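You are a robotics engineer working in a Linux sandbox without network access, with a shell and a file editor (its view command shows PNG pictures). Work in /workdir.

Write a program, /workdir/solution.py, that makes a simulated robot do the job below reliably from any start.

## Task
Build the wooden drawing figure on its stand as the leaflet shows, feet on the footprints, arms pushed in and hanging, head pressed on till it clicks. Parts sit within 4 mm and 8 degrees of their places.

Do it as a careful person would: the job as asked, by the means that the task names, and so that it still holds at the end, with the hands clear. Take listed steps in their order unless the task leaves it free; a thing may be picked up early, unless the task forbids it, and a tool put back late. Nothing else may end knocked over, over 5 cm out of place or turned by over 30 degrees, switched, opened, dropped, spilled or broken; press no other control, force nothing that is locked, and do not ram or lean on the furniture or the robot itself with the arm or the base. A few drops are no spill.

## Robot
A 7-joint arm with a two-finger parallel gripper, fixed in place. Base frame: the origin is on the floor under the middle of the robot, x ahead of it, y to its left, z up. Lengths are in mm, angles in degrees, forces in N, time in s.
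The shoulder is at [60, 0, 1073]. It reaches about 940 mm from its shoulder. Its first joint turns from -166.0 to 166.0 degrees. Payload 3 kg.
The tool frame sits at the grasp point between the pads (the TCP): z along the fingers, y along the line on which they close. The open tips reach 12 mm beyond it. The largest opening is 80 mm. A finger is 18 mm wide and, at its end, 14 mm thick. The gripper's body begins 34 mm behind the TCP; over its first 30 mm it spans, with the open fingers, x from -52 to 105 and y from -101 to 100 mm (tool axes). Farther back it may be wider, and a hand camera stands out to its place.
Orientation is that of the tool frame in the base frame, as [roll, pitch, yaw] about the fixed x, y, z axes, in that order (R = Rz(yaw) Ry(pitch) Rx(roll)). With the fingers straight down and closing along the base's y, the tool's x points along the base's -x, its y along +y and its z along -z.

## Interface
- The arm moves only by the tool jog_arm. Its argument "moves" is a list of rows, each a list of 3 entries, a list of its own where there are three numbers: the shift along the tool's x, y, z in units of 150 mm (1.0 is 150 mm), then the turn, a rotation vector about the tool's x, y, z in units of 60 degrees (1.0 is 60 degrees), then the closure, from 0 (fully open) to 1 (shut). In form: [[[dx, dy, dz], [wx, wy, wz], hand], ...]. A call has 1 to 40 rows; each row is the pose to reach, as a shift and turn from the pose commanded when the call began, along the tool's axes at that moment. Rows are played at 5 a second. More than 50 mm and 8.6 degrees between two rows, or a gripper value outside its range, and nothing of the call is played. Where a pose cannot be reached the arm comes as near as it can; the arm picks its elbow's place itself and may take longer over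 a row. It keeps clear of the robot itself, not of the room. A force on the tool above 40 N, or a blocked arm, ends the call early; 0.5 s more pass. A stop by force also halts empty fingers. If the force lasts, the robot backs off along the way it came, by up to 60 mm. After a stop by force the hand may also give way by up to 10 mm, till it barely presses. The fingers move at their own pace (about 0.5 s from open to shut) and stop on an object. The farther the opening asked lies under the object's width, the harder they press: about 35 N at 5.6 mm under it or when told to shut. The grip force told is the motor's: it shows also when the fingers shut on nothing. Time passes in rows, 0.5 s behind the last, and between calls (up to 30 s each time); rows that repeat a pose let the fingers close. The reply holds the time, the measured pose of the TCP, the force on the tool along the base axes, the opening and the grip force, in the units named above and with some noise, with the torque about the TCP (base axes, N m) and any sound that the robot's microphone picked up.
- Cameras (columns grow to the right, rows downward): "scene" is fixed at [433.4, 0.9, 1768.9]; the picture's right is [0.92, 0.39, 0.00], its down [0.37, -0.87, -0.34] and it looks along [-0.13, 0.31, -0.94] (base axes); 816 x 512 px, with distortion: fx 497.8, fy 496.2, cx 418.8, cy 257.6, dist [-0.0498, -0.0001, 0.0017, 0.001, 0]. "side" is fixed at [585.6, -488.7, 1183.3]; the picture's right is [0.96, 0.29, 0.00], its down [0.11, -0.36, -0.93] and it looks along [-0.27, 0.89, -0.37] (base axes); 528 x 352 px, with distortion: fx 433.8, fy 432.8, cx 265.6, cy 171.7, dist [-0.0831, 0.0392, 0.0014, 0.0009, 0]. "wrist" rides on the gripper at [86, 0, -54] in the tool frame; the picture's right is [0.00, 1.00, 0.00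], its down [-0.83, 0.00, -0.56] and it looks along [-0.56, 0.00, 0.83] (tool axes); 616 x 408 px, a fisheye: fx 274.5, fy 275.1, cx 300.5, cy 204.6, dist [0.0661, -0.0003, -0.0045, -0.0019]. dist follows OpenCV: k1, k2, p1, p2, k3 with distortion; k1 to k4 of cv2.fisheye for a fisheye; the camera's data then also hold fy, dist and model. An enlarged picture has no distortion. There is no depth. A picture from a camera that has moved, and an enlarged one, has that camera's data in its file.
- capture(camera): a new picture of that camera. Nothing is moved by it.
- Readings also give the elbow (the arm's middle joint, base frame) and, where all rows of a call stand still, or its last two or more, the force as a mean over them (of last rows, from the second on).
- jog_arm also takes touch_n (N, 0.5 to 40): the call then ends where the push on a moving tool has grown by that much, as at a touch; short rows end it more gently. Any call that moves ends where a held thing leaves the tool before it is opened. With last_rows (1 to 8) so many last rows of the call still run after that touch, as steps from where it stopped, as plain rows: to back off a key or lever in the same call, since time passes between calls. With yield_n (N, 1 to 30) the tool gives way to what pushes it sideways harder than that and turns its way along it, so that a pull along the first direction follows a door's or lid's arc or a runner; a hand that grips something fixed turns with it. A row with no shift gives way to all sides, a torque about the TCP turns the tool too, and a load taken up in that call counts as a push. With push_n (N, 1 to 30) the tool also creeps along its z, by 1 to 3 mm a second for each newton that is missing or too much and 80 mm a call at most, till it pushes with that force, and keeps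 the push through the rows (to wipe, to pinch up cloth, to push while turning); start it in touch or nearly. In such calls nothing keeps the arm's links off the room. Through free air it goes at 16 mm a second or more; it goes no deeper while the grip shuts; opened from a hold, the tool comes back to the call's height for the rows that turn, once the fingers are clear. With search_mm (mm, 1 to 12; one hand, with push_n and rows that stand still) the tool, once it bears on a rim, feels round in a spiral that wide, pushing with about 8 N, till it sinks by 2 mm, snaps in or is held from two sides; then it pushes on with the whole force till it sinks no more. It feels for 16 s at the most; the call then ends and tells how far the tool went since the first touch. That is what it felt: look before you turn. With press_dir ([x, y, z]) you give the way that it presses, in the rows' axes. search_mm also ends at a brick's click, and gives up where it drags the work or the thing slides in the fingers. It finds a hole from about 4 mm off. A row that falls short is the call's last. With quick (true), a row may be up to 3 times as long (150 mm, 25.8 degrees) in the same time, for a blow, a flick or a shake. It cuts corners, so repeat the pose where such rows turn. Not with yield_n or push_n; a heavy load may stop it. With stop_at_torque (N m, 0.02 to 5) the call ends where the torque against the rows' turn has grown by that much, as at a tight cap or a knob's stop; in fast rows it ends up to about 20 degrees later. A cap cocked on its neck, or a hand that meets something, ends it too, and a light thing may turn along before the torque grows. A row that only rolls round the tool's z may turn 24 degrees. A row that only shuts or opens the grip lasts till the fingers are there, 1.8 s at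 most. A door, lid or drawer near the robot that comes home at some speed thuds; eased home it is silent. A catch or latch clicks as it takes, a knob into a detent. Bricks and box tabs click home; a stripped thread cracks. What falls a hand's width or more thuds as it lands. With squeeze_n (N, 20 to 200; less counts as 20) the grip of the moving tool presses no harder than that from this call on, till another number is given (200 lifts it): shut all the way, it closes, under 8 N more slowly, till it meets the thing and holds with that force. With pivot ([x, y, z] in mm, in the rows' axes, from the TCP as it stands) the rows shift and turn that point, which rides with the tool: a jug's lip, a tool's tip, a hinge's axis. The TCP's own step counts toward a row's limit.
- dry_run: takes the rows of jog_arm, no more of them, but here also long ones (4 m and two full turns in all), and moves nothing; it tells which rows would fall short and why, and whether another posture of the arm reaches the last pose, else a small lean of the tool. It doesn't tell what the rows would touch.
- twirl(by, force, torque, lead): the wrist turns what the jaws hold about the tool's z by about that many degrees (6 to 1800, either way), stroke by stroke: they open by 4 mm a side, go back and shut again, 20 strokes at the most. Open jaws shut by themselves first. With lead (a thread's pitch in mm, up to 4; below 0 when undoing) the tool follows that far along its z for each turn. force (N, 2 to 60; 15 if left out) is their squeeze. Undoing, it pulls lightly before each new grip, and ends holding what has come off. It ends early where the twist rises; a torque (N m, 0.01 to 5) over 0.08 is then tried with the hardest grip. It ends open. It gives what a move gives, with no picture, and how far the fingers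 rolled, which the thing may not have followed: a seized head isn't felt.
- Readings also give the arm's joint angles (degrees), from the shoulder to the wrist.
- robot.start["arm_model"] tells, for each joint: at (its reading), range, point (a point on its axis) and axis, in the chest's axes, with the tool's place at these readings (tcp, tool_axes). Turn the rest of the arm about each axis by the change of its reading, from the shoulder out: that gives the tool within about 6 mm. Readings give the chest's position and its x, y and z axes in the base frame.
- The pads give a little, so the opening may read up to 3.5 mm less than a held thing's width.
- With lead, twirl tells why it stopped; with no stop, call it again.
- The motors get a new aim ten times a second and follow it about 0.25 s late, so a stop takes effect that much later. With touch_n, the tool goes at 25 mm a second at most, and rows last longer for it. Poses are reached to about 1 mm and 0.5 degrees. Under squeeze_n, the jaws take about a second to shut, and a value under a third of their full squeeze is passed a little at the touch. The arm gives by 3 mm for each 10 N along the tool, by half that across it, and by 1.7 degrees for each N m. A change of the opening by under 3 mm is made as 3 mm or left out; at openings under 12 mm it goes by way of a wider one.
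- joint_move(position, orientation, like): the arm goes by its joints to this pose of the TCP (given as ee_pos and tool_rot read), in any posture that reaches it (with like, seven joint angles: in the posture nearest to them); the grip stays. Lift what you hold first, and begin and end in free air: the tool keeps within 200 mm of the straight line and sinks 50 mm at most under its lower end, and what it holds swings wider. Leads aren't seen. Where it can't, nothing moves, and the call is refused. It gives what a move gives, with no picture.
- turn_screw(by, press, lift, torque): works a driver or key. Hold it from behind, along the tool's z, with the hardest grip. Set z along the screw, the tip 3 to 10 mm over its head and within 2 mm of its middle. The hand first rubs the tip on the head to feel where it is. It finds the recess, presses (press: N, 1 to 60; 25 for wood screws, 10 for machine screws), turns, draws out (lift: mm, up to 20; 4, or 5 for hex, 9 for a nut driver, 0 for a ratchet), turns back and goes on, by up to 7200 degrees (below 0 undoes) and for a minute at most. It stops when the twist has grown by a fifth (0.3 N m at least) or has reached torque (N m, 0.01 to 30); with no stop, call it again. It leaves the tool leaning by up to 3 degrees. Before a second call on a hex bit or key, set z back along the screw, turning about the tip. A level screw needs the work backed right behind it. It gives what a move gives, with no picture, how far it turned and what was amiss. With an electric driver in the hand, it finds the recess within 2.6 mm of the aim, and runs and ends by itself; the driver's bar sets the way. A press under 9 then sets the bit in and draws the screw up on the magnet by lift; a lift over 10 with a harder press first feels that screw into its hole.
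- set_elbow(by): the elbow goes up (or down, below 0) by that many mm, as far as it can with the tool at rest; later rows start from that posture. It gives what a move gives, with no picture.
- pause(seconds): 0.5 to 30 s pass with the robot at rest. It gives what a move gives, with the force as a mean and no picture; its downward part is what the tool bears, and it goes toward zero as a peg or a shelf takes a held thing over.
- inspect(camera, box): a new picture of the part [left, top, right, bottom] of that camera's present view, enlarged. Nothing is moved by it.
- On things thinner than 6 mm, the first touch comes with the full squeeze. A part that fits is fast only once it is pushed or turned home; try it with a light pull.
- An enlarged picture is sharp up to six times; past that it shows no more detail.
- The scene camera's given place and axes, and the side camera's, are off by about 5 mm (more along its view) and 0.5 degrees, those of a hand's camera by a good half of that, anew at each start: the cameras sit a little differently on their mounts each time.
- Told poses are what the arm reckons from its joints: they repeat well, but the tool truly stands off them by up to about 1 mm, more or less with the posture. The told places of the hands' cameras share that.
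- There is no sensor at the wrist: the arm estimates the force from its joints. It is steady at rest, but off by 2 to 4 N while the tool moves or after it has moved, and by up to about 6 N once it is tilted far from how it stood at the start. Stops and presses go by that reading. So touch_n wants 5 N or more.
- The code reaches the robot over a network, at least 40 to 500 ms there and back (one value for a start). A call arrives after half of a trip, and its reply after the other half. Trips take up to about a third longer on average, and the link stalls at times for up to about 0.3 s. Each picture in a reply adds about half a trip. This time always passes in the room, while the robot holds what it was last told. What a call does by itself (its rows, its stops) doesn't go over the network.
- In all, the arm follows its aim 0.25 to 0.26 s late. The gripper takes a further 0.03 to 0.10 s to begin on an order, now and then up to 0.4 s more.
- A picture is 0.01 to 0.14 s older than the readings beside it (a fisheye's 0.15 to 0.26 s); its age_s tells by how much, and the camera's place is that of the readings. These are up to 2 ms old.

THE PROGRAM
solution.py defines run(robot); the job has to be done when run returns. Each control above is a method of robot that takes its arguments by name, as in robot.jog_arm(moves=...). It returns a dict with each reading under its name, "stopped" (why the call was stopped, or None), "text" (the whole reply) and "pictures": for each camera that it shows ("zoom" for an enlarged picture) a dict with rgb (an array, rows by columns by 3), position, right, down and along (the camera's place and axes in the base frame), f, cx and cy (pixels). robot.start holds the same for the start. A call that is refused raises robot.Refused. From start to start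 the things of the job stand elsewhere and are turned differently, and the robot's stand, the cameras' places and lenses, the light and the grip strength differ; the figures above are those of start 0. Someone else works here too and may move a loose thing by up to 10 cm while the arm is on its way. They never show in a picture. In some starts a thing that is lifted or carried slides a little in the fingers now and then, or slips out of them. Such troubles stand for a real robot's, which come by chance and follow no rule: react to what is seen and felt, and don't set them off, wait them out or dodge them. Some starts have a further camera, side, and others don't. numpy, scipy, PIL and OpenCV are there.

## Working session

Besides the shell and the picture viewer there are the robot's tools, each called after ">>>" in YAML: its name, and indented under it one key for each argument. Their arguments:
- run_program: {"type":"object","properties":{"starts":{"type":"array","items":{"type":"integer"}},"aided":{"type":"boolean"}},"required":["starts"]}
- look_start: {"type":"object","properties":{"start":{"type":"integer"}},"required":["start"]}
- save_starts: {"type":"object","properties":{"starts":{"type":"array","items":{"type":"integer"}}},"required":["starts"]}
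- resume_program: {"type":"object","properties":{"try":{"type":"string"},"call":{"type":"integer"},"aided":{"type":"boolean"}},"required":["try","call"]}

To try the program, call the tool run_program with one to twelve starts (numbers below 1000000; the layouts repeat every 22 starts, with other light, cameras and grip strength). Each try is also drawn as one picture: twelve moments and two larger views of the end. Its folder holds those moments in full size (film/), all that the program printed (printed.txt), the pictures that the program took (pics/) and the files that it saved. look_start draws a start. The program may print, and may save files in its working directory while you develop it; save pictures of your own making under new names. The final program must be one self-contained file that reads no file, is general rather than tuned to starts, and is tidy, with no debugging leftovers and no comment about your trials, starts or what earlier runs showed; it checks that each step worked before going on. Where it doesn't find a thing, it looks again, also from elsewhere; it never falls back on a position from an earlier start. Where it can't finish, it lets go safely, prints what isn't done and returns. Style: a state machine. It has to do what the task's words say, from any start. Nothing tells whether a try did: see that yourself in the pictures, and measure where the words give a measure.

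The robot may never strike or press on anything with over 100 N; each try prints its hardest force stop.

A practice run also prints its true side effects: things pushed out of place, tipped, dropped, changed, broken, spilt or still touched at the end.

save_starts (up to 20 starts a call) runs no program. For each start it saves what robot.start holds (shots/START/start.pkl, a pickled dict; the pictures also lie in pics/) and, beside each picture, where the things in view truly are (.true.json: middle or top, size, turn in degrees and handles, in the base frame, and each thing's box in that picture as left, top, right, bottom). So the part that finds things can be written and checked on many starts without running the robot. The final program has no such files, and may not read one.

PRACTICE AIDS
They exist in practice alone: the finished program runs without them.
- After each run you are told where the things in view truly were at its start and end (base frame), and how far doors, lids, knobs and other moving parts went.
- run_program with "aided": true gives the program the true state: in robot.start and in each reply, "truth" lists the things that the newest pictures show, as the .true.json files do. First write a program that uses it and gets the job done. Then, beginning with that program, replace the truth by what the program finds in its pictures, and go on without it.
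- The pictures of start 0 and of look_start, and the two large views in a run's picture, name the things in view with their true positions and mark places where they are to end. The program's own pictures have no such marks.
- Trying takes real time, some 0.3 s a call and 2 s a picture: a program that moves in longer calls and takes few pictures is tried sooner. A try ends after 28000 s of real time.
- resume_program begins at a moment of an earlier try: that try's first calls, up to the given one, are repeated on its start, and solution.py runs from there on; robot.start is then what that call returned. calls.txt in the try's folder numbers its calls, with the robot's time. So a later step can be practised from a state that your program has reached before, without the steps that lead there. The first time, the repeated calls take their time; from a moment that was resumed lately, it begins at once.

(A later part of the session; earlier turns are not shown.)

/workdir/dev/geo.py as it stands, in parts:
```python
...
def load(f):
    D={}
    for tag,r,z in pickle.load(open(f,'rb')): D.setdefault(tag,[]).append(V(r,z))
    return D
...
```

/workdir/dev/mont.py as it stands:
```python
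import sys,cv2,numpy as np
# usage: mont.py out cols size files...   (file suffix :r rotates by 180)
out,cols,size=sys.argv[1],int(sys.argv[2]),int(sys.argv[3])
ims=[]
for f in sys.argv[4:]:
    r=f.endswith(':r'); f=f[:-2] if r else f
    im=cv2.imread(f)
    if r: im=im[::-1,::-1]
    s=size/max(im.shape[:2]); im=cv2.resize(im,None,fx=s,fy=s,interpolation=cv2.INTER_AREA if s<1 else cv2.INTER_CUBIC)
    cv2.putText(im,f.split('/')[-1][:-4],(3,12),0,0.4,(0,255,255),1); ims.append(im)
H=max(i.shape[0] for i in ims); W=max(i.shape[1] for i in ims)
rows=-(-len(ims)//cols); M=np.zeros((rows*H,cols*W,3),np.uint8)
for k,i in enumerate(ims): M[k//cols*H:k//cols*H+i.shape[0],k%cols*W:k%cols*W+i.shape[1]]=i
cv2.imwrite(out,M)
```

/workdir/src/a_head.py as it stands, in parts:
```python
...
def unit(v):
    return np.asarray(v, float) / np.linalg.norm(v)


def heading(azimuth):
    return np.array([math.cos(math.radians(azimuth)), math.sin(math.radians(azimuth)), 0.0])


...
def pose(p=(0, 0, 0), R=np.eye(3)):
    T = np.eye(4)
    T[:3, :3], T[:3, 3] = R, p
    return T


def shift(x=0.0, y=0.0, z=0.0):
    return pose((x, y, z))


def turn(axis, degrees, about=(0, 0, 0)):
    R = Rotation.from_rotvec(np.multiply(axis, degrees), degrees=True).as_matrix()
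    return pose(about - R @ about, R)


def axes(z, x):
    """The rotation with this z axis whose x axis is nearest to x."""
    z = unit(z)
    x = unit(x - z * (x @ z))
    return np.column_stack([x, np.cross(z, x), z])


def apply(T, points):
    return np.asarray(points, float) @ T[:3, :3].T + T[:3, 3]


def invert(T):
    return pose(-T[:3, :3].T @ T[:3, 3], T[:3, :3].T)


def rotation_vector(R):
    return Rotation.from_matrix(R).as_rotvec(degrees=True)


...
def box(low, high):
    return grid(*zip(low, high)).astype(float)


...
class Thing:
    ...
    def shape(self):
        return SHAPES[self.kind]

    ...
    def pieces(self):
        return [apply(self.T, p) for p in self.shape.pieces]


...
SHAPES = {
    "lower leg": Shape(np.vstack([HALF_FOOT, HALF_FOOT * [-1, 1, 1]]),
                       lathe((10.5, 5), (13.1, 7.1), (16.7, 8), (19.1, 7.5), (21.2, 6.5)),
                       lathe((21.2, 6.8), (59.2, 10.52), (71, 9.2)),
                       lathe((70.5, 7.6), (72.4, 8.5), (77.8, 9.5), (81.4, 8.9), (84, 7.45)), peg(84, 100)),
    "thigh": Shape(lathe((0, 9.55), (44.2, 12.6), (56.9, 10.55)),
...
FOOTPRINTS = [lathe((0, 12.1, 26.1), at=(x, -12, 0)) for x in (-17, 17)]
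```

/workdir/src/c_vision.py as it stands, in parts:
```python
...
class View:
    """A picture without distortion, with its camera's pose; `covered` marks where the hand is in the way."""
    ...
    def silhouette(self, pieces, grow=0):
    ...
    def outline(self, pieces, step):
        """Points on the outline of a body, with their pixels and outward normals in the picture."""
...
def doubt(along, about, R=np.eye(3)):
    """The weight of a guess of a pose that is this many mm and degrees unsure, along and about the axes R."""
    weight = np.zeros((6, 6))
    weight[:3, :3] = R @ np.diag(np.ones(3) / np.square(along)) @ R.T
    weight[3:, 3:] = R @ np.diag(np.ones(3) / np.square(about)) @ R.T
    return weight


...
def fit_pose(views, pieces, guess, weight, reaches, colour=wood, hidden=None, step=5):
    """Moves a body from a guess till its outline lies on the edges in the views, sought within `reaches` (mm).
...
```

View /workdir/start0/pics/000_scene.png

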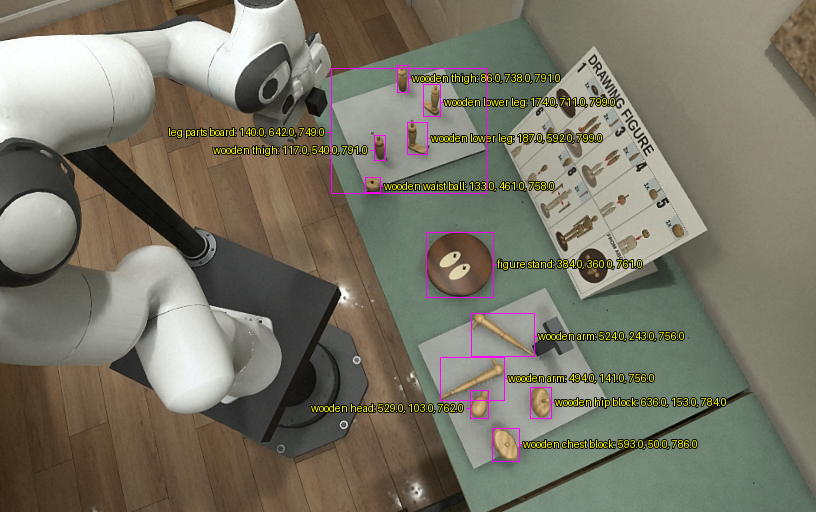

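View /workdir/start0/pics/000_side.png

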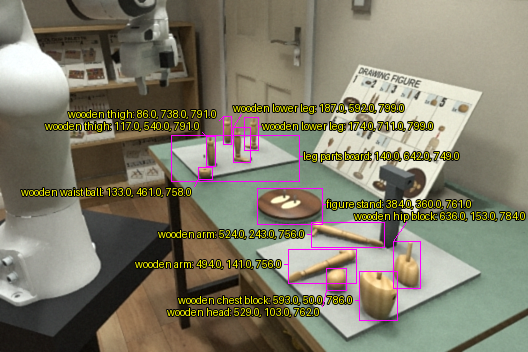

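View /workdir/start0/pics/000_wrist.png

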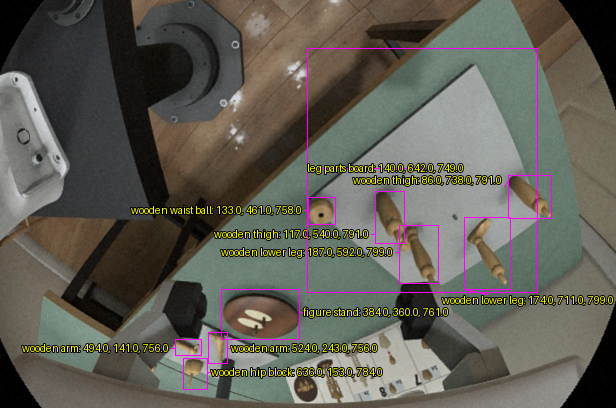

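```bash
cd /workdir; cat runs/009_start0/printed.txt | cut -c1-260; cat shots/0/pics/000_scene.true.json | python3 -c "
import json,sys
d=json.load(sys.stdin)
for t in (d if isinstance(d,list) else d.get('things',d)): print(t)"
```

```text
shin1 grip [175.6, 591.7, 819.4] F [-0.6, -1.2, 0.5] M [0.19, -0.05, 0.15] gap 19.4 34.7 None {'mean force': [-0.63, -1.25, 0.44]}
lifted [175.9, 591.6, 949.6] F [0.5, -0.7, -1.1] M [0.07, 0.14, 0.06] gap 19.4 34.8 None {}
hover [370.4, 368.0, 855.6] F [0.2, -1.0, 0.3] M [0.08, -0.17, 0.17] gap 19.4 35.1 None {}
STOP stopped in row 13: the force on the tool changed by as much as was asked; the commanded pose now lies on the row's line, as far along as the tool got
seat [370.9, 368.8, 832.6] F [-1.0, -1.3, 1.3] M [0.22, -0.26, 0.02] gap 19.4 35.4 stopped in row 13: the force on the tool changed by as much as was asked; the commanded pose now lies on the row's line, as far along as the tool got {'stopped in row 13': "the 
   miss [ 0.3  0.6 -0.3]
rest [370.9, 368.6, 832.7] F [-2.2, 1.0, 0.3] M [0.28, -0.26, 0.02] gap 19.4 35.5 None {'mean force': [-1.76, 0.24, 0.53]}
open [370.9, 368.3, 832.6] F [-1.1, -1.4, 0.3] M [0.19, -0.25, -0.01] gap 45.3 0.1 None {'mean force': [-1.3, -0.92, 0.33]}
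    [('figure stand', [384.0, 360.0, 761.0], -32.0, 0), ('wooden lower leg', [363.0, 359.0, 812.0], -33.0, 0)]
shin2 grip [186.2, 705.3, 819.5] F [-0.2, -1.1, 0.1] M [0.17, -0.12, 0.08] gap 19.4 34.9 None {'mean force': [-0.24, -1.09, 0.16]}
lifted [185.4, 705.0, 949.5] F [0.2, -1.6, -1.7] M [0.0, -0.04, 0.0] gap 19.4 35.1 None {}
hover [399.4, 350.5, 854.6] F [0.0, -0.1, 0.4] M [-0.07, -0.11, 0.05] gap 19.4 34.5 None {}
STOP stopped in row 5: the force on the tool changed by as much as was asked; the commanded pose now lies on the row's line, as far along as the tool got
seat [399.5, 350.4, 852.1] F [0.5, 0.1, 1.0] M [0.05, -0.03, -0.04] gap 19.4 34.7 stopped in row 5: the force on the tool changed by as much as was asked; the commanded pose now lies on the row's line, as far along as the tool got {'stopped in row 5': "the for
   miss [-0.1  0.1 19.2]
rest [399.5, 350.4, 852.1] F [0.6, 0.0, 1.0] M [0.04, -0.05, -0.04] gap 19.4 34.4 None {'mean force': [0.64, 0.18, 1.12]}
open [399.5, 350.4, 852.1] F [0.7, 0.1, 0.8] M [0.04, -0.04, -0.04] gap 45.3 0.1 None {'mean force': [0.62, 0.14, 0.84]}
    [('figure stand', [384.0, 360.0, 761.0], -32.0, 0), ('wooden lower leg', [363.0, 359.0, 812.0], -33.0, 0)]
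thigh1 grip [117.5, 538.9, 804.5] F [2.1, -0.8, 0.3] M [0.1, 0.25, -0.01] gap 23.3 34.7 None {'mean force': [2.12, -0.83, 0.22]}
lifted [117.9, 538.4, 1000.0] F [-0.5, 0.2, 0.7] M [-0.22, -0.07, 0.0] gap 23.3 35.2 None {}
hover [370.4, 368.1, 921.2] F [0.4, -0.7, -0.2] M [0.08, 0.11, 0.09] gap 23.3 35.0 None {}
seat [370.9, 368.7, 901.4] F [-0.5, -1.3, 5.8] M [-0.02, 0.01, 0.07] gap 23.3 35.1 None {}
   miss [ 0.3  0.5 -0.5]
rest [370.9, 368.7, 901.4] F [-0.5, -1.1, 5.5] M [-0.03, 0.0, 0.07] gap 23.3 35.1 None {'mean force': [-0.48, -1.14, 5.48]}
open [370.9, 368.6, 901.4] F [-0.2, -0.2, -0.4] M [0.02, -0.09, 0.06] gap 45.3 0.0 None {'mean force': [-0.3, -0.18, -0.28]}
    [('figure stand', [384.0, 360.0, 761.0], -32.0, 0), ('wooden lower leg', [363.0, 359.0, 812.0], -33.0, 0), ('wooden thigh', [370.0, 369.0, 889.0], -113.0, 0)]
thigh2 grip [86.4, 737.3, 804.3] F [1.1, -0.7, 2.0] M [0.02, 0.13, -0.06] gap 23.3 35.1 None {'mean force': [1.0, -0.68, 1.98]}
lifted [87.0, 737.3, 999.8] F [0.0, -0.4, -0.8] M [0.04, -0.1, 0.03] gap 23.3 34.8 None {}
hover [399.1, 350.4, 921.2] F [-0.2, -1.3, -0.4] M [0.04, -0.05, 0.05] gap 23.3 34.8 None {}
seat [399.1, 350.4, 899.0] F [0.1, -2.1, -1.2] M [0.15, -0.08, 0.03] gap 23.3 35.0 None {}
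   miss [-0.5  0.1 -2.9]
rest [399.1, 350.3, 899.1] F [0.0, -2.1, -1.2] M [0.16, -0.09, 0.03] gap 23.3 34.6 None {'mean force': [0.07, -2.05, -1.24]}
open [399.1, 350.3, 899.1] F [-0.3, -1.6, -1.0] M [0.14, -0.16, 0.03] gap 45.3 0.1 None {'mean force': [-0.16, -1.7, -1.06]}
    [('figure stand', [384.0, 360.0, 761.0], -32.0, 0), ('wooden lower leg', [363.0, 359.0, 812.0], -33.0, 0), ('wooden thigh', [370.0, 369.0, 889.0], -113.0, 0), ('wooden thigh', [397.0, 355.0, 807.0], -133.0, 6)]
hip grip [636.7, 151.9, 796.4] F [0.5, -1.2, -0.6] M [0.15, 0.0, 0.05] gap 6.2 35.1 None {'mean force': [0.62, -1.11, -0.6]}
lifted [636.8, 151.6, 1030.3] F [0.3, -1.1, -1.4] M [0.2, 0.06, 0.04] gap 6.2 35.2 None {}
hover [384.9, 359.0, 981.8] F [0.8, -0.8, -0.5] M [0.05, -0.06, 0.03] gap 6.2 35.2 None {}
seat [385.4, 359.3, 964.2] F [0.6, -1.0, 5.0] M [0.09, 0.02, 0.03] gap 6.2 34.9 None {}
   miss [ 0.3  0.1 -0.7]
rest [385.4, 359.3, 964.2] F [0.6, -0.9, 5.0] M [0.08, 0.02, 0.02] gap 6.2 34.6 None {'mean force': [0.66, -0.96, 5.03]}
open [385.4, 359.3, 964.2] F [0.4, -0.8, 0.4] M [0.05, -0.03, 0.04] gap 30.1 0.0 None {'mean force': [0.48, -0.77, 0.52]}
    [('figure stand', [384.0, 360.0, 761.0], -32.0, 0), ('wooden lower leg', [364.0, 359.0, 812.0], -33.0, 1), ('wooden thigh', [374.0, 367.0, 889.0], -113.0, 4), ('wooden thigh', [397.0, 355.0, 807.0], -133.0, 6), ('wooden hip block', [394.0, 354.0, 950.0], -
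waist grip [133.9, 459.8, 762.8] F [0.4, -1.1, 0.0] M [0.08, -0.01, -0.04] gap 31.9 35.3 None {'mean force': [0.48, -0.94, 0.16]}
lifted [133.9, 459.6, 1049.8] F [0.2, -0.6, -0.2] M [0.0, -0.02, -0.03] gap 31.9 34.9 None {}
hover [385.4, 359.3, 1004.3] F [0.8, -1.1, -0.2] M [0.04, -0.06, 0.18] gap 31.9 35.2 None {}
STOP stopped in row 22: the force on the tool changed by as much as was asked; the commanded pose now lies on the row's line, as far along as the tool got
seat [385.6, 359.4, 966.5] F [0.1, -0.4, 1.8] M [0.05, 0.06, 0.01] gap 31.9 35.1 stopped in row 22: the force on the tool changed by as much as was asked; the commanded pose now lies on the row's line, as far along as the tool got {'stopped in row 22': "the fo
   miss [0.5 0.2 2.6]
rest [385.5, 359.5, 966.5] F [0.1, -0.5, 1.5] M [0.06, 0.06, 0.02] gap 31.9 34.8 None {'mean force': [0.09, -0.51, 1.59]}
open [385.5, 359.4, 966.4] F [0.5, -0.8, 0.3] M [0.07, 0.06, 0.02] gap 55.0 0.0 None {'mean force': [0.31, -0.64, 0.52], 'heard': 'thud'}
    [('figure stand', [384.0, 360.0, 761.0], -32.0, 0), ('wooden lower leg', [364.0, 359.0, 812.0], -33.0, 2), ('wooden thigh', [374.0, 367.0, 889.0], -112.0, 4), ('wooden thigh', [397.0, 355.0, 807.0], -133.0, 6), ('wooden hip block', [395.0, 353.0, 949.0], -
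chest grip [593.3, 49.0, 794.7] F [1.0, -1.2, 0.0] M [0.09, -0.01, 0.11] gap 36.5 35.3 None {'mean force': [0.86, -1.17, -0.02]}
lifted [593.5, 48.2, 1099.5] F [0.2, 0.7, 0.0] M [-0.14, -0.01, 0.06] gap 36.5 34.9 None {}
hover [385.3, 359.7, 1036.1] F [-0.4, -0.2, 0.0] M [0.04, -0.31, 0.09] gap 36.5 34.6 None {}
STOP stopped in row 8: the force on the tool changed by as much as was asked; the commanded pose now lies on the row's line, as far along as the tool got
seat [385.9, 359.4, 1028.3] F [0.0, -1.0, 1.6] M [0.1, -0.24, -0.1] gap 36.5 34.6 stopped in row 8: the force on the tool changed by as much as was asked; the commanded pose now lies on the row's line, as far along as the tool got {'stopped in row 8': "the for
   miss [ 0.8  0.2 14.4]
rest [384.7, 358.9, 1028.3] F [0.1, -1.5, 0.3] M [0.18, -0.11, -0.09] gap 36.5 34.9 None {'mean force': [0.04, -1.26, 0.67]}
open [384.9, 359.1, 1027.8] F [-0.4, 0.7, 0.2] M [-0.04, -0.09, -0.04] gap 59.4 0.0 None {'mean force': [-0.31, -0.08, 0.24], 'heard': 'thud'}
    [('figure stand', [384.0, 360.0, 761.0], -32.0, 0), ('wooden lower leg', [364.0, 359.0, 812.0], -33.0, 2), ('wooden thigh', [374.0, 367.0, 889.0], -112.0, 4), ('wooden thigh', [397.0, 355.0, 807.0], -133.0, 6), ('wooden hip block', [395.0, 353.0, 949.0], -
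{'name': 'figure stand', 'centre': [384.0, 360.0, 761.0], 'size': [144.0, 144.0, 42.0], 'yaw': -32.0, 'tilt': 0, 'foot_top_z': [740.0, 782.0], 'box': [426, 232, 493, 297]}
{'name': 'wooden lower leg', 'centre': [187.0, 592.0, 799.0], 'size': [21.0, 46.0, 100.0], 'yaw': 89.0, 'tilt': 0, 'foot_top_z': [749.0, 849.0], 'box': [407, 122, 427, 154]}
{'name': 'wooden thigh', 'centre': [117.0, 540.0, 791.0], 'size': [25.0, 25.0, 85.0], 'yaw': -82.0, 'tilt': 0, 'foot_top_z': [749.0, 834.0], 'box': [374, 135, 385, 160]}
{'name': 'wooden arm', 'centre': [524.0, 243.0, 756.0], 'size': [38.0, 22.0, 143.0], 'yaw': -102.0, 'tilt': 89, 'foot_top_z': [739.0, 773.0], 'box': [471, 313, 534, 356]}
{'name': 'wooden lower leg', 'centre': [174.0, 711.0, 799.0], 'size': [21.0, 46.0, 100.0], 'yaw': -113.0, 'tilt': 0, 'foot_top_z': [749.0, 849.0], 'box': [423, 84, 440, 116]}
{'name': 'wooden thigh', 'centre': [86.0, 738.0, 791.0], 'size': [25.0, 25.0, 85.0], 'yaw': 71.0, 'tilt': 0, 'foot_top_z': [749.0, 834.0], 'box': [397, 65, 408, 92]}
{'name': 'wooden arm', 'centre': [494.0, 141.0, 756.0], 'size': [38.0, 22.0, 143.0], 'yaw': 138.0, 'tilt': 89, 'foot_top_z': [739.0, 773.0], 'box': [440, 357, 504, 400]}
{'name': 'wooden hip block', 'centre': [636.0, 153.0, 784.0], 'size': [59.0, 37.0, 70.0], 'yaw': -63.0, 'tilt': 0, 'foot_top_z': [749.0, 819.0], 'box': [530, 387, 551, 418]}
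{'name': 'wooden waist ball', 'centre': [133.0, 461.0, 758.0], 'size': [33.0, 33.0, 18.0], 'yaw': -126.0, 'tilt': 0, 'foot_top_z': [749.0, 767.0], 'box': [365, 177, 380, 192]}
{'name': 'wooden chest block', 'centre': [593.0, 50.0, 786.0], 'size': [61.0, 37.0, 74.0], 'yaw': -36.0, 'tilt': 0, 'foot_top_z': [749.0, 823.0], 'box': [492, 428, 519, 461]}
{'name': 'wooden head', 'centre': [529.0, 103.0, 762.0], 'size': [31.0, 31.0, 52.0], 'yaw': 14.0, 'tilt': 77, 'foot_top_z': [735.0, 789.0], 'box': [470, 390, 488, 418]}
{'name': 'leg parts board', 'centre': [140.0, 642.0, 749.0], 'size': [260.0, 300.0, 18.0], 'yaw': -45.0, 'tilt': 0, 'foot_top_z': [740.0, 758.0], 'box': [331, 68, 486, 193]}
```

```bash
cd /workdir; cat > src/b_chain.py <<'EOF'


# ---------------------------------------------------------------------------------------------------- kinematics

class Chain:
    """The arm's joints: where the links are, and which angles give a pose."""

    def __init__(self, start):
        model = start["arm_model"]
        chest = np.array(start["chest position"], float)
        self.at = np.array(model["at"], float)
        self.low, self.high = np.array(model["range"], float).T
        self.point = np.array(model["point"], float) + chest
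        self.axis = np.array([unit(axis) for axis in model["axis"]])
        self.cross = np.array([np.cross(np.eye(3), axis) for axis in self.axis])
        self.tool = pose(model["tcp"] + chest, Rotation.from_matrix(np.transpose(model["tool_axes"])).as_matrix())

    def forward(self, q):
        """Tool poses, and each joint's point and axis, for rows of angles."""
        change = np.radians(np.atleast_2d(q) - self.at)
        R, t = np.tile(np.eye(3), (len(change), 1, 1)), np.zeros((len(change), 3))
        points, directions = [], []
        for j, K in enumerate(self.cross):
            points.append(R @ self.point[j] + t)
            directions.append(R @ self.axis[j])
            sin, cos = np.sin(change[:, j, None, None]), np.cos(change[:, j, None, None])
            R = R @ (np.eye(3) + sin * K + (1 - cos) * (K @ K))
            t = points[-1] - R @ self.point[j]
        T = np.tile(np.eye(4), (len(change), 1, 1))
        T[:, :3, :3], T[:, :3, 3] = R, t
        return T @ self.tool, np.stack(points, 1), np.stack(directions, 1)

    def strain(self, q):
        """How far a posture is from an easy one, with the elbow up and no joint near its end."""
        room = np.minimum(q - self.low, self.high - q)
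        return (np.sum((np.clip(25 - room, 0, None) / 15) ** 2, -1)
                + (q[..., 2] / 70) ** 2 + (q[..., 4] / 130) ** 2)

    def solve(self, goals, seeds, ease=True, steps=45):
        """Angles for each goal from each seed, and whether they reach it."""
        q = np.array(seeds, float)
        goals = np.broadcast_to(goals, (len(q), 4, 4))
        for step in range(steps + 1):
            T, points, directions = self.forward(q)
            miss = np.hstack([(goals[:, :3, 3] - T[:, :3, 3]) / 300,
                              Rotation.from_matrix(goals[:, :3, :3] @ T[:, :3, :3].transpose(0, 2, 1)).as_rotvec()])
            size = np.linalg.norm(miss, axis=1)
            if step == steps:
                return q, size < 0.002
            Jt = np.concatenate([np.cross(directions, T[:, None, :3, 3] - points) / 300, directions], 2)
            J = Jt.transpose(0, 2, 1)
            inverse = Jt @ np.linalg.inv(J @ Jt + 0.002 * np.eye(6))
            move = np.degrees(inverse @ (miss * np.minimum(1, 0.5 / (size + 1e-9))[:, None])[..., None])[..., 0]
            if ease and step < steps - 8:
                slope = self.strain(q[:, None] + np.eye(7)) - self.strain(q[:, None] - np.eye(7))
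                move -= ((np.eye(7) - inverse @ J) @ np.clip(120 * slope, -8, 8)[..., None])[..., 0]
            q = np.clip(q + move, self.low + 2, self.high - 2)

    def postures(self, goals):
        """The easiest posture for each goal, and its strain (infinite where there is none)."""
        goals = np.reshape(goals, (-1, 4, 4))
        wrist = goals[:, :3, 3] - 210 * goals[:, :3, 2] - self.point[0]
        seeds = np.array([[0, 10, 0, 120, roll, bend, last] for roll, bend in ((0, 50), (80, 60), (-80, 60))
                          for last in (-150, -45, 60)], float)
        q = np.tile(seeds, (len(goals), 1, 1))
        q[:, :, 0] = np.degrees(np.arctan2(wrist[:, 1], wrist[:, 0]))[:, None]
        q, good = self.solve(np.repeat(goals, len(seeds), 0), q.reshape(-1, 7))
        cost = np.where(good, self.strain(q), np.inf).reshape(len(goals), -1)
        best, rows = cost.argmin(1), np.arange(len(goals))
        return q.reshape(len(goals), -1, 7)[rows, best], cost[rows, best]
EOF
cat > dev/xq.py <<'EOF'
# experiment helper on top of src/a,b,c
import pickle
np.set_printoptions(precision=2,suppress=True,linewidth=170)
LENS=pose([86,0,-54],np.column_stack([[0,1,0],np.cross(unit([-0.5624,0,0.8269]),[0,1,0]),unit([-0.5624,0,0.8269])]))
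KNOWN=['stopped','text','clock','ee_pos','tool_rot','contact_force','wrist_torque','finger_gap','finger_force','joint angles','elbow',"joints allow a turn about the tool's z of",'chest position','chest axes','truth','pictures']
MOUNT=pose([-0.24,-1.73,-2.68],Rotation.from_rotvec([0.07,-0.18,-0.28],degrees=True).as_matrix())
def fingers(gap):
    g=gap/2-1
    out=[]
    for s in (1,-1):
        out+=[box((-10,g,-10),(10,g+16,12))*[1,s,1],np.vstack([box((-10,g,-10),(10,g+16,-10)),box((-12,g,-45),(12,g+28,-30))])*[1,s,1]]
    return out
def down(p,az): return pose(p,axes(-Z,heading(az)))
def up(T,h): return shift(z=h)@T
class Q:
    def __init__(s,robot,model=None):
        s.r=robot; s.ch=Chain(model or robot.start); s.note(robot.start); s.T=s.at.copy(); s.hand=0.; s.gains=np.ones(3); s.n=0
    def note(s,r):
        s.last=r; s.at=pose(r['ee_pos'],Rotation.from_euler('xyz',r['tool_rot'],degrees=True).as_matrix()); return r
    def jm(s,T):
        q,k=s.ch.postures([T])
        s.note(s.r.joint_move(position=list(T[:3,3]),orientation=list(Rotation.from_matrix(T[:3,:3]).as_euler('xyz',degrees=True)),like=list(q[0]))); s.T=T.copy()
    def to(s,T,step=45,astep=8,**kw):
        D=invert(s.T)@T; d=D[:3,3]; w=rotation_vector(D[:3,:3])
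        n=max(1,math.ceil(np.linalg.norm(d)/step),math.ceil(np.linalg.norm(w)/astep)); n=min(n,40)
        s.note(s.r.jog_arm(moves=[[list(d*i/n/150),list(w*i/n/60),s.hand] for i in range(1,n+1)],**kw))
        s.T=s.at.copy() if s.last['stopped'] else T.copy(); return s.last
    def exact(s,T,**kw): return s.to(T@invert(s.at)@s.T,**kw)
    def still(s,n=2,**kw):
        s.note(s.r.jog_arm(moves=[[[0,0,0],[0,0,0],s.hand]]*n,**kw))
        if 'push_n' in kw: s.T=s.at.copy()
    def grip(s,gap,**kw): s.hand=1-gap/80; s.still(**kw)
    def say(s,tag):
        r=s.last; print(tag,r['ee_pos'],'F',r['contact_force'],'gap',r['finger_gap'],(r['stopped'] or '')[:60],{k[:30]:str(v)[:200] for k,v in r.items() if k not in KNOWN and not k.startswith('stopped')})
    def look(s,points,pad=6):
        d=apply(invert(s.at@LENS),points); r=np.hypot(d[:,0],d[:,1])+1e-9; t=np.arctan2(r,d[:,2]); t=t*(1+.0661*t*t)
        u=275*d[:,:2]*(t/r)[:,None]+[300.5,204.6]; c=(u.min(0)+u.max(0))/2; h=np.clip((u.max(0)-u.min(0)).max()/2+pad,50,200); c=np.clip(c,h,[616-h,408-h])
        r=s.r.inspect(camera='wrist',box=[int(c[0]-h),int(c[1]-h),int(c[0]+h),int(c[1]+h)]); s.truth=r.get('truth',[])
        v=View(r['pictures']['zoom'],s.gains); s.gains=v.gains; v.T=v.told@MOUNT; v.covered=v.silhouette([apply(s.at,p) for p in fingers(s.last['finger_gap'])],4); return v
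    def tell(s,c=(384,360)):
        print('    ',[(t['name'][7:],t['centre'],t['yaw'],t['tilt']) for t in s.truth if np.hypot(t['centre'][0]-c[0],t['centre'][1]-c[1])<110])
    def save(s,v,bodies):
        im=np.clip(v.rgb[...,::-1],0,255).astype(np.uint8).copy(); im[v.covered,0]=160
        for k,pcs in enumerate(bodies):
            for u in v.outline(pcs,6)[1]: cv2.circle(im,(int(u[0]*16),int(u[1]*16)),14,[(255,0,255),(255,255,0),(0,0,255),(255,0,0)][k%4],-1,cv2.LINE_AA,4)
        cv2.imwrite('o%02d.png'%s.n,im); s.n+=1
EOF
cat > dev/e7.py <<'EOF'
S=pose([385.09,359.22,763.9])@turn(Z,-31.7)
def run(robot):
    a=Q(robot); built=[]
    def job(kind,part,g,gap,goal,travel,H,under,gapv=25):
        G=part@g; P=goal@g; sh=SHAPES[kind]
        a.to(up(a.T,max(0,H-a.T[2,3]))); a.jm(up(G,H-G[2,3])); a.grip(gap); a.to(up(G,50))
        v1=a.look(apply(part,sh.corners)); a.to(up(G,10),step=20); v2=a.look(apply(part,sh.corners))
        f=fit_pose([v1,v2],sh.pieces,part,doubt((4,4,.7),(.2,.2,5)),(4,2,1,.5,.5)); print(kind,'pre',(invert(part)@f.T)[:3,3],round(f.support,2))
        a.exact(f.T@g,step=10); hold0=invert(a.at)@f.T; a.grip(0); 
        a.to(up(G,H-G[2,3])); a.jm(up(P,H-P[2,3])); 
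        vs=[]; holds=[]
        for h,dx in ((gapv+25,20),(gapv,0)):
            a.to(up(P,travel+h)@shift(dx)); held=a.at@hold0
            tp=np.vstack([np.vstack(t.pieces()) for t in under]) if under else apply(S,np.vstack(FOOTPRINTS))
            tp=tp[tp[:,2]>goal[2,3]-70]
            v=a.look(np.vstack([apply(held,sh.corners),tp]))
            f=fit_pose([v],sh.pieces,held,doubt((1.5,3,1.),(2,2,5),a.at[:3,:3]),(4,2,1,.5,.5)); hold=invert(a.at)@f.T
            print('   hold',hold[:3,3],'was',hold0[:3,3],rotation_vector(hold[:3,:3]@hold0[:3,:3].T),round(f.support,2))
            v.covered|=v.silhouette(Thing(kind,f.T).pieces(),3); vs.append(v)
        if under:
            fs=[fit_pose(vs,t.shape.pieces,t.T,doubt((3,3,.7),(2,2,3)),(3,1.5,.7,.5,.5),hidden=[v.covered|v.silhouette([p for o in built if o is not t and (o.T[2,3]>t.T[2,3]+5 or (abs(o.T[2,3]-t.T[2,3])<5 and np.linalg.norm(o.middle-v.T[:3,3])<np.linalg.norm(t.middle-v.T[:3,3]))) for p in o.pieces()],3) for v in vs]) for t in under]
            offs=[]
            for t,ft in zip(under,fs):
                tip=[0,0,t.shape.high[2]]; offs.append(apply(ft.T,tip)-apply(t.T,tip)); print('   target',t.kind,offs[-1],rotation_vector(ft.T[:3,:3]@t.T[:3,:3].T),round(ft.support,2),ft.seen)
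            goal2=pose(np.mean(offs,0))@goal; bodies=[Thing(t.kind,ft.T).pieces() for t,ft in zip(under,fs)]
        else:
            ft=fit_pose(vs,FOOTPRINTS,S,doubt((3,3,.7),(.1,.1,1)),(3,1.5,.7,.5,.5),colour=cream,hidden=[v.covered|v.silhouette([p for o in built for p in o.pieces()],3) for v in vs])
            goal2=ft.T@invert(S)@goal; print('   target',goal2[:3,3]-goal[:3,3],round(ft.support,2),ft.seen); bodies=[[apply(ft.T,p) for p in FOOTPRINTS]]
        a.save(v,[Thing(kind,f.T).pieces()]+bodies)
        P=goal2@invert(hold)
        a.exact(up(P,travel+8),step=10); a.exact(up(P,travel+2),step=3); print('   hover err',a.at[:3,3]-up(P,travel+2)[:3,3])
        a.exact(up(P,-3),step=2,touch_n=7); a.say('   seat'); miss=a.at[:3,3]-P[:3,3]; print('   miss',miss)
        if miss[2]>3:
            a.still(3,push_n=8,search_mm=4); a.say('   search'); print(a.last['text'][-400:]); print('   miss',a.at[:3,3]-P[:3,3])
        a.grip(gap); a.to(up(a.T,40)); t=Thing(kind,goal); v=a.look(np.vstack(t.pieces())); a.tell(); built.append(t); return t
    I=np.eye(4)
    s1=job('lower leg',pose([176.24,591.76,750.5])@turn(Z,89.4),down([0,0,69],180),45,S@shift(-17,0,0),20,950,[])
    s2=job('lower leg',pose([185.6,705.3,750.5])@turn(Z,-113),down([0,0,69],0),45,S@shift(17,0,0),20,950,[])
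    t1=job('thigh',pose([117.5,538.9,750.5]),down([0,0,54],180),45,S@shift(-17,0,84),16,1000,[s1])
    t2=job('thigh',pose([86.5,737,750.5])@turn(Z,180),down([0,0,54],0),45,S@shift(17,0,84),16,1000,[s2])
    h=job('hip block',pose([637.15,151.75,750.5])@turn(Z,-63.9),down([0,0,46],-90),30,S@shift(0,0,155),14,1040,[t1,t2])
    w=job('waist ball',pose([133.9,460.16,750.5])@turn(Z,180),down([0,0,12],0),55,S@shift(0,0,187.2),38,1070,[h])
    c=job('chest block',pose([593.7,48.9,750.5])@turn(Z,-36),down([0,0,44],0),60,S@shift(0,0,205.2),20,1110,[h],35)
EOF
cat src/a_head.py src/b_chain.py src/c_vision.py dev/xq.py dev/e7.py > solution.py; python3 -c "import solution"
```

```text
(no output)
```

>>> run_program:
  starts: [0]
  aided: true

```text
start 0: the program ran to its end; ended at 189 s after 147 calls; force stops 3, the hardest at 54 N; side effects: none; picture: runs/010_start0/film.png
truly, at the start (base frame, mm): figure stand middle [384.0, 360.0, 761.0], turned -32.0 degrees; wooden lower leg middle [187.0, 592.0, 799.0], turned 89.0 degrees; wooden thigh middle [117.0, 540.0, 791.0], turned -82.0 degrees; wooden arm middle [524.0, 243.0, 756.0], turned -102.0 degrees; wooden lower leg middle [174.0, 711.0, 799.0], turned -113.0 degrees; wooden thigh middle [86.0, 738.0, 791.0], turned 71.0 degrees; wooden arm middle [494.0, 141.0, 756.0], turned 138.0 degrees; wooden hip block middle [636.0, 153.0, 784.0], turned -63.0 degrees; wooden waist ball middle [133.0, 461.0, 758.0], turned -126.0 degrees; wooden chest block middle [593.0, 50.0, 786.0], turned -36.0 degrees; wooden head middle [529.0, 103.0, 762.0], turned 14.0 degrees; leg parts board middle [140.0, 642.0, 749.0], turned -45.0 degrees
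truly, at the end (base frame, mm): figure stand middle [384.0, 360.0, 761.0], turned -32.0 degrees; wooden lower leg middle [361.0, 361.0, 812.0], turned -32.0 degrees; wooden thigh middle [362.0, 374.0, 889.0], turned -114.0 degrees; wooden arm middle [525.0, 245.0, 756.0], turned -102.0 degrees; wooden lower leg middle [395.0, 340.0, 812.0], turned -30.0 degrees; wooden thigh middle [407.0, 347.0, 889.0], turned -137.0 degrees; wooden arm middle [494.0, 142.0, 756.0], turned 138.0 degrees; wooden hip block middle [637.0, 155.0, 784.0], turned -63.0 degrees; wooden waist ball middle [383.0, 359.0, 903.0], turned 22.0 degrees; wooden chest block middle [381.0, 362.0, 949.0], turned -32.0 degrees; wooden head middle [529.0, 105.0, 762.0], turned 15.0 degrees; drawing figure leaflet middle [580.0, 609.0, 873.0], turned -47.0 degrees; body parts board middle [568.0, 188.0, 820.0], turned -43.0 degrees
, 351.6, 901.8] F [-1.3, -1.7, 5.1] gap 23.3  {}
   miss [-0.37  0.3  -0.24]
     [('stand', [384.0, 360.0, 761.0], -32.0, 0), ('lower leg', [363.0, 359.0, 812.0], -32.0, 0), ('thigh', [370.0, 370.0, 889.0], -114.0, 0), ('lower leg', [392.0, 341.0, 812.0], -31.0, 0), ('thigh', [399.0, 352.0, 889.0], -139.0, 0)]
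hip block pre [-0.18  0.03  0.6 ] 0.53
   hold [ 15.94 -16.72 106.23] was [ 15.24 -16.03 106.12] [-0.29  0.24 -1.36] 0.12
   hold [ 14.96 -18.51 106.08] was [ 15.24 -16.03 106.12] [ 0.25 -0.16  0.6 ] 0.09
   target thigh [-0.36  0.09  0.14] [-0.43  0.09  0.42] 0.85 222
   target thigh [0. 0. 0.] [ 0.  0. -0.] 0.0 0
   hover err [-0.11 -0.06  0.01]
   seat [383.1, 369.4, 1023.6] F [0.1, -0.2, 1.1] gap 0.0  {'stops so far': '3, the hardest at 54 N'}
   miss [-0.11 -0.16 -3.59]
     [('stand', [384.0, 360.0, 761.0], -32.0, 0), ('lower leg', [363.0, 359.0, 812.0], -32.0, 0), ('thigh', [370.0, 370.0, 889.0], -114.0, 0), ('lower leg', [392.0, 341.0, 812.0], -31.0, 0), ('thigh', [399.0, 352.0, 889.0], -139.0, 0)]
waist ball pre [0.36 0.18 0.49] 0.83
   hold [ 2.03  0.46 12.63] was [ 0.48  0.66 12.01] [-0.24 -0.31 -0.13] 1.0
   hold [ 1.9   0.42 12.21] was [ 0.48  0.66 12.01] [-0.2  -0.35 -0.15] 1.0
   target hip block [-1.19 -0.08  0.03] [-0.05  0.25 -0.24] 0.02 246
   hover err [-0.45 -1.02  0.57]
   seat [383.1, 361.0, 960.1] F [0.5, -1.4, 0.1] gap 31.9  {'stops so far': '3, the hardest at 54 N'}
   miss [ 0.65  0.48 -3.23]
     [('stand', [384.0, 360.0, 761.0], -32.0, 0), ('lower leg', [362.0, 360.0, 812.0], -32.0, 2), ('thigh', [365.0, 372.0, 889.0], -114.0, 4), ('lower leg', [394.0, 340.0, 812.0], -31.0, 2), ('thigh', [403.0, 349.0, 889.0], -138.0, 4), ('waist ball', [383.0, 358.0, 920.0], 26.0, 19)]
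chest block pre [-0.18  1.42  0.27] 0.78
   hold [ 0.31  0.11 44.15] was [ 0.23 -0.28 43.43] [ 0.75 -0.12 -0.39] 0.96
   hold [-0.09  0.57 43.83] was [ 0.23 -0.28 43.43] [ 0.72 -0.58  0.35] 0.92
   target hip block [-0.26 -0.45  0.01] [ 0.01 -0.01  0.31] 0.25 64
   hover err [ 0.27 -0.06  0.06]
   seat [385.4, 359.8, 1009.6] F [-0.4, -1.0, -0.6] gap 36.5  {'stops so far': '3, the hardest at 54 N'}
   miss [ 0.27  0.04 -3.34]
     [('stand', [384.0, 360.0, 761.0], -32.0, 0), ('lower leg', [361.0, 361.0, 812.0], -32.0, 3), ('thigh', [362.0, 374.0, 889.0], -114.0, 7), ('lower leg', [395.0, 340.0, 812.0], -30.0, 3), ('thigh', [407.0, 347.0, 889.0], -137.0, 7), ('waist ball', [383.0, 359.0, 903.0], 22.0, 10), ('chest block', [381.0, 362.0, 949.0], -32.0, 11)]
```

```bash
cd /workdir; cut -c1-200 runs/010_start0/printed.txt | head -50; grep -n -i -E "stop|force" runs/010_start0/calls.txt | cut -c1-200 | head; python3 dev/mont.py /tmp/m.png 4 400 runs/010_start0/o0*.png
```

```text
lower leg pre [-0.13 -0.17 -0.06] 0.88
   hold [-2.25 -0.8  68.38] was [ 0.39 -0.29 68.86] [-0.13  0.22 -0.25] 0.83
   hold [-2.26 -0.47 68.51] was [ 0.39 -0.29 68.86] [-0.29 -0.03  0.  ] 0.83
   target [-0.04 -0.09 -0.04] 0.97 118
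   hover err [-0.25 -0.18  0.73]
   seat [369.2, 370.5, 832.0] F [-0.4, -1.0, 2.5] gap 19.4 stopped in row 13: the force on the tool changed by as much  {}
   miss [-0.05  0.52 -0.37]
     [('stand', [384.0, 360.0, 761.0], -32.0, 0), ('lower leg', [363.0, 359.0, 812.0], -32.0, 0)]
lower leg pre [-0.27  0.04 -0.24] 0.81
   hold [ 0.6   1.71 67.84] was [-0.16 -0.1  68.64] [-1.24 -0.15  0.31] 0.81
   hold [ 0.12  1.71 68.06] was [-0.16 -0.1  68.64] [-1.18 -0.22  0.62] 0.82
   target [-0.35  0.1  -0.19] 0.94 113
   hover err [-0.   -0.92 -0.39]
   seat [399.3, 351.3, 831.9] F [0.8, -1.7, 1.4] gap 19.4 stopped in row 13: the force on the tool changed by as much  {}
   miss [0.3  0.28 0.11]
     [('stand', [384.0, 360.0, 761.0], -32.0, 0), ('lower leg', [363.0, 359.0, 812.0], -32.0, 0), ('lower leg', [393.0, 341.0, 812.0], -31.0, 0)]
thigh pre [-0.33 -0.28  0.26] 0.86
   hold [-2.13  0.31 54.15] was [-0.48  0.13 54.24] [-1.98 -1.15 -0.42] 0.85
   hold [-1.71  0.59 54.45] was [-0.48  0.13 54.24] [-2.   -0.68 -0.68] 0.87
   target lower leg [-0.03  0.15  0.12] [0.28 0.1  0.52] 0.79 155
   hover err [-0.03  0.03  0.52]
   seat [370.4, 370.3, 902.2] F [-0.1, -0.8, 1.4] gap 23.1 stopped in row 11: the force on the tool changed by as much  {}
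   miss [ 0.07  0.33 -0.28]
     [('stand', [384.0, 360.0, 761.0], -32.0, 0), ('lower leg', [363.0, 359.0, 812.0], -32.0, 0), ('thigh', [370.0, 370.0, 889.0], -114.0, 0), ('lower leg', [393.0, 341.0, 812.0], -31.0, 0)]
thigh pre [-1.09 -0.28  0.35] 0.87
   hold [ 1.83  2.02 54.21] was [ 0.48 -0.5  55.15] [-1.49  0.16  0.07] 0.89
   hold [ 1.44  1.83 54.15] was [ 0.48 -0.5  55.15] [-1.47 -0.04  0.62] 0.92
   target lower leg [ 0.6  -0.21 -0.04] [-0.11  0.29  0.44] 0.85 155
   hover err [ 0.53  0.   -0.34]
   seat [399.0, 351.6, 901.8] F [-1.3, -1.7, 5.1] gap 23.3  {}
   miss [-0.37  0.3  -0.24]
     [('stand', [384.0, 360.0, 761.0], -32.0, 0), ('lower leg', [363.0, 359.0, 812.0], -32.0, 0), ('thigh', [370.0, 370.0, 889.0], -114.0, 0), ('lower leg', [392.0, 341.0, 812.0], -31.0, 0), ('thigh',
hip block pre [-0.18  0.03  0.6 ] 0.53
   hold [ 15.94 -16.72 106.23] was [ 15.24 -16.03 106.12] [-0.29  0.24 -1.36] 0.12
   hold [ 14.96 -18.51 106.08] was [ 15.24 -16.03 106.12] [ 0.25 -0.16  0.6 ] 0.09
   target thigh [-0.36  0.09  0.14] [-0.43  0.09  0.42] 0.85 222
   target thigh [0. 0. 0.] [ 0.  0. -0.] 0.0 0
   hover err [-0.11 -0.06  0.01]
   seat [383.1, 369.4, 1023.6] F [0.1, -0.2, 1.1] gap 0.0  {'stops so far': '3, the hardest at 54 N'}
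   miss [-0.11 -0.16 -3.59]
     [('stand', [384.0, 360.0, 761.0], -32.0, 0), ('lower leg', [363.0, 359.0, 812.0], -32.0, 0), ('thigh', [370.0, 370.0, 889.0], -114.0, 0), ('lower leg', [392.0, 341.0, 812.0], -31.0, 0), ('thigh',
waist ball pre [0.36 0.18 0.49] 0.83
   hold [ 2.03  0.46 12.63] was [ 0.48  0.66 12.01] [-0.24 -0.31 -0.13] 1.0
   hold [ 1.9   0.42 12.21] was [ 0.48  0.66 12.01] [-0.2  -0.35 -0.15] 1.0
   target hip block [-1.19 -0.08  0.03] [-0.05  0.25 -0.24] 0.02 246
   hover err [-0.45 -1.02  0.57]
   seat [383.1, 361.0, 960.1] F [0.5, -1.4, 0.1] gap 31.9  {'stops so far': '3, the hardest at 54 N'}
   miss [ 0.65  0.48 -3.23]
     [('stand', [384.0, 360.0, 761.0], -32.0, 0), ('lower leg', [362.0, 360.0, 812.0], -32.0, 2), ('thigh', [365.0, 372.0, 889.0], -114.0, 4), ('lower leg', [394.0, 340.0, 812.0], -31.0, 2), ('thigh',
chest block pre [-0.18  1.42  0.27] 0.78
```

View /tmp/m.png

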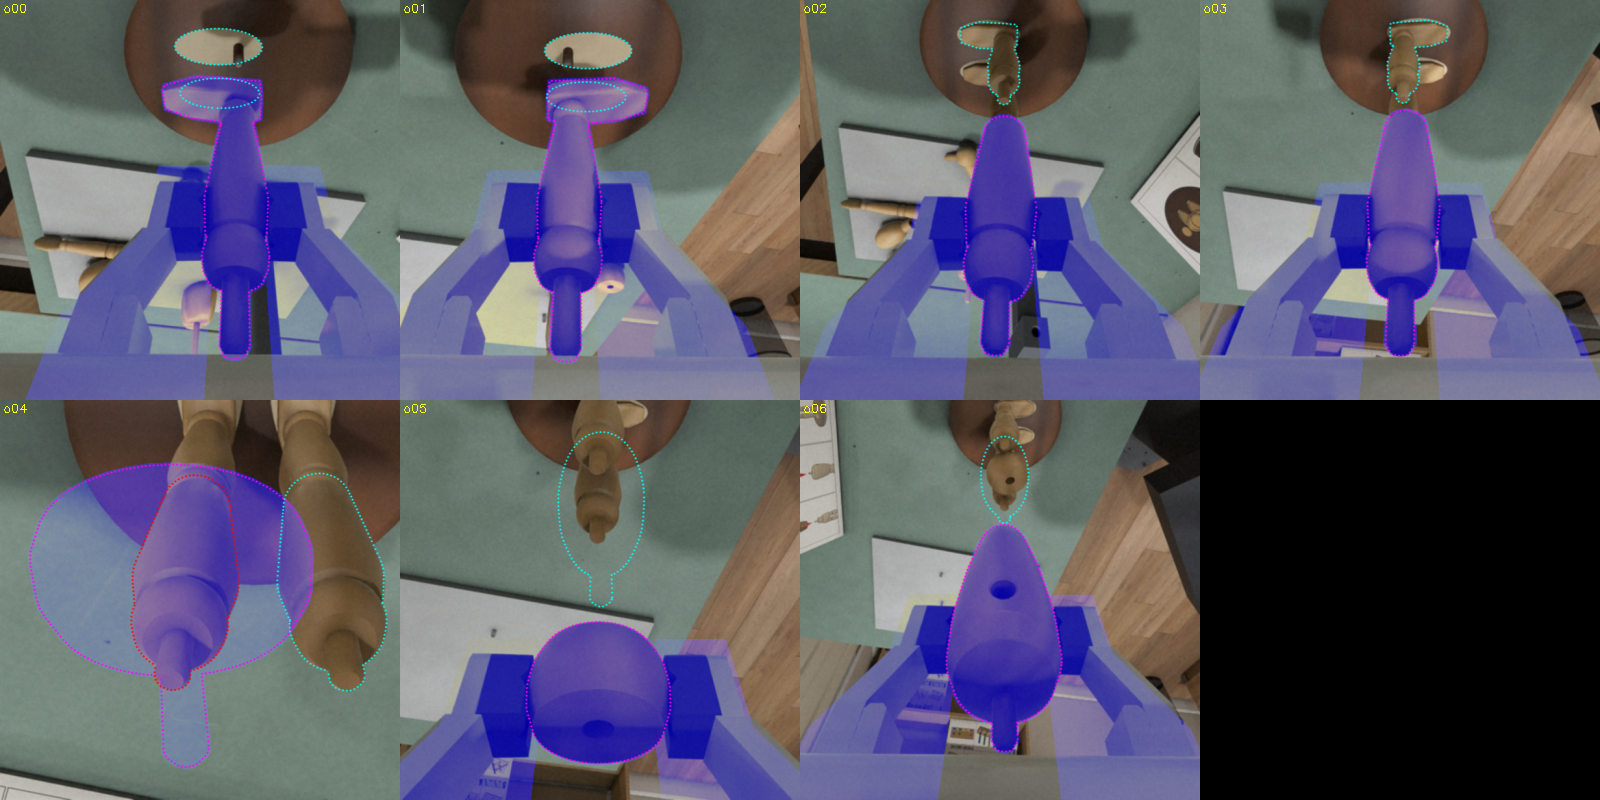

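```bash
cd /workdir; sed -n 76,100p runs/010_start0/calls.txt | cut -c1-220; python3 dev/mont.py /tmp/m.png 4 400 $(ls runs/010_start0/pics/*zoom.png | sed -n 21,24p)
```

```text
76 95.8 s inspect
77 96.8 s jog_arm
78 96.9 s inspect
79 98.1 s jog_arm
80 99.2 s jog_arm
81 102.1 s jog_arm
82 103.8 s jog_arm
83 104.6 s jog_arm
84 104.8 s inspect
85 106.2 s jog_arm
86 109.2 s joint_move
87 110.5 s jog_arm
88 112.3 s jog_arm
89 112.5 s inspect
90 113.7 s jog_arm
91 113.9 s inspect
92 115.4 s jog_arm
93 116.7 s jog_arm
94 118.4 s jog_arm
95 120.9 s joint_move
96 122.6 s jog_arm
97 122.7 s inspect
98 123.7 s jog_arm
99 123.9 s inspect
100 125.7 s jog_arm
```

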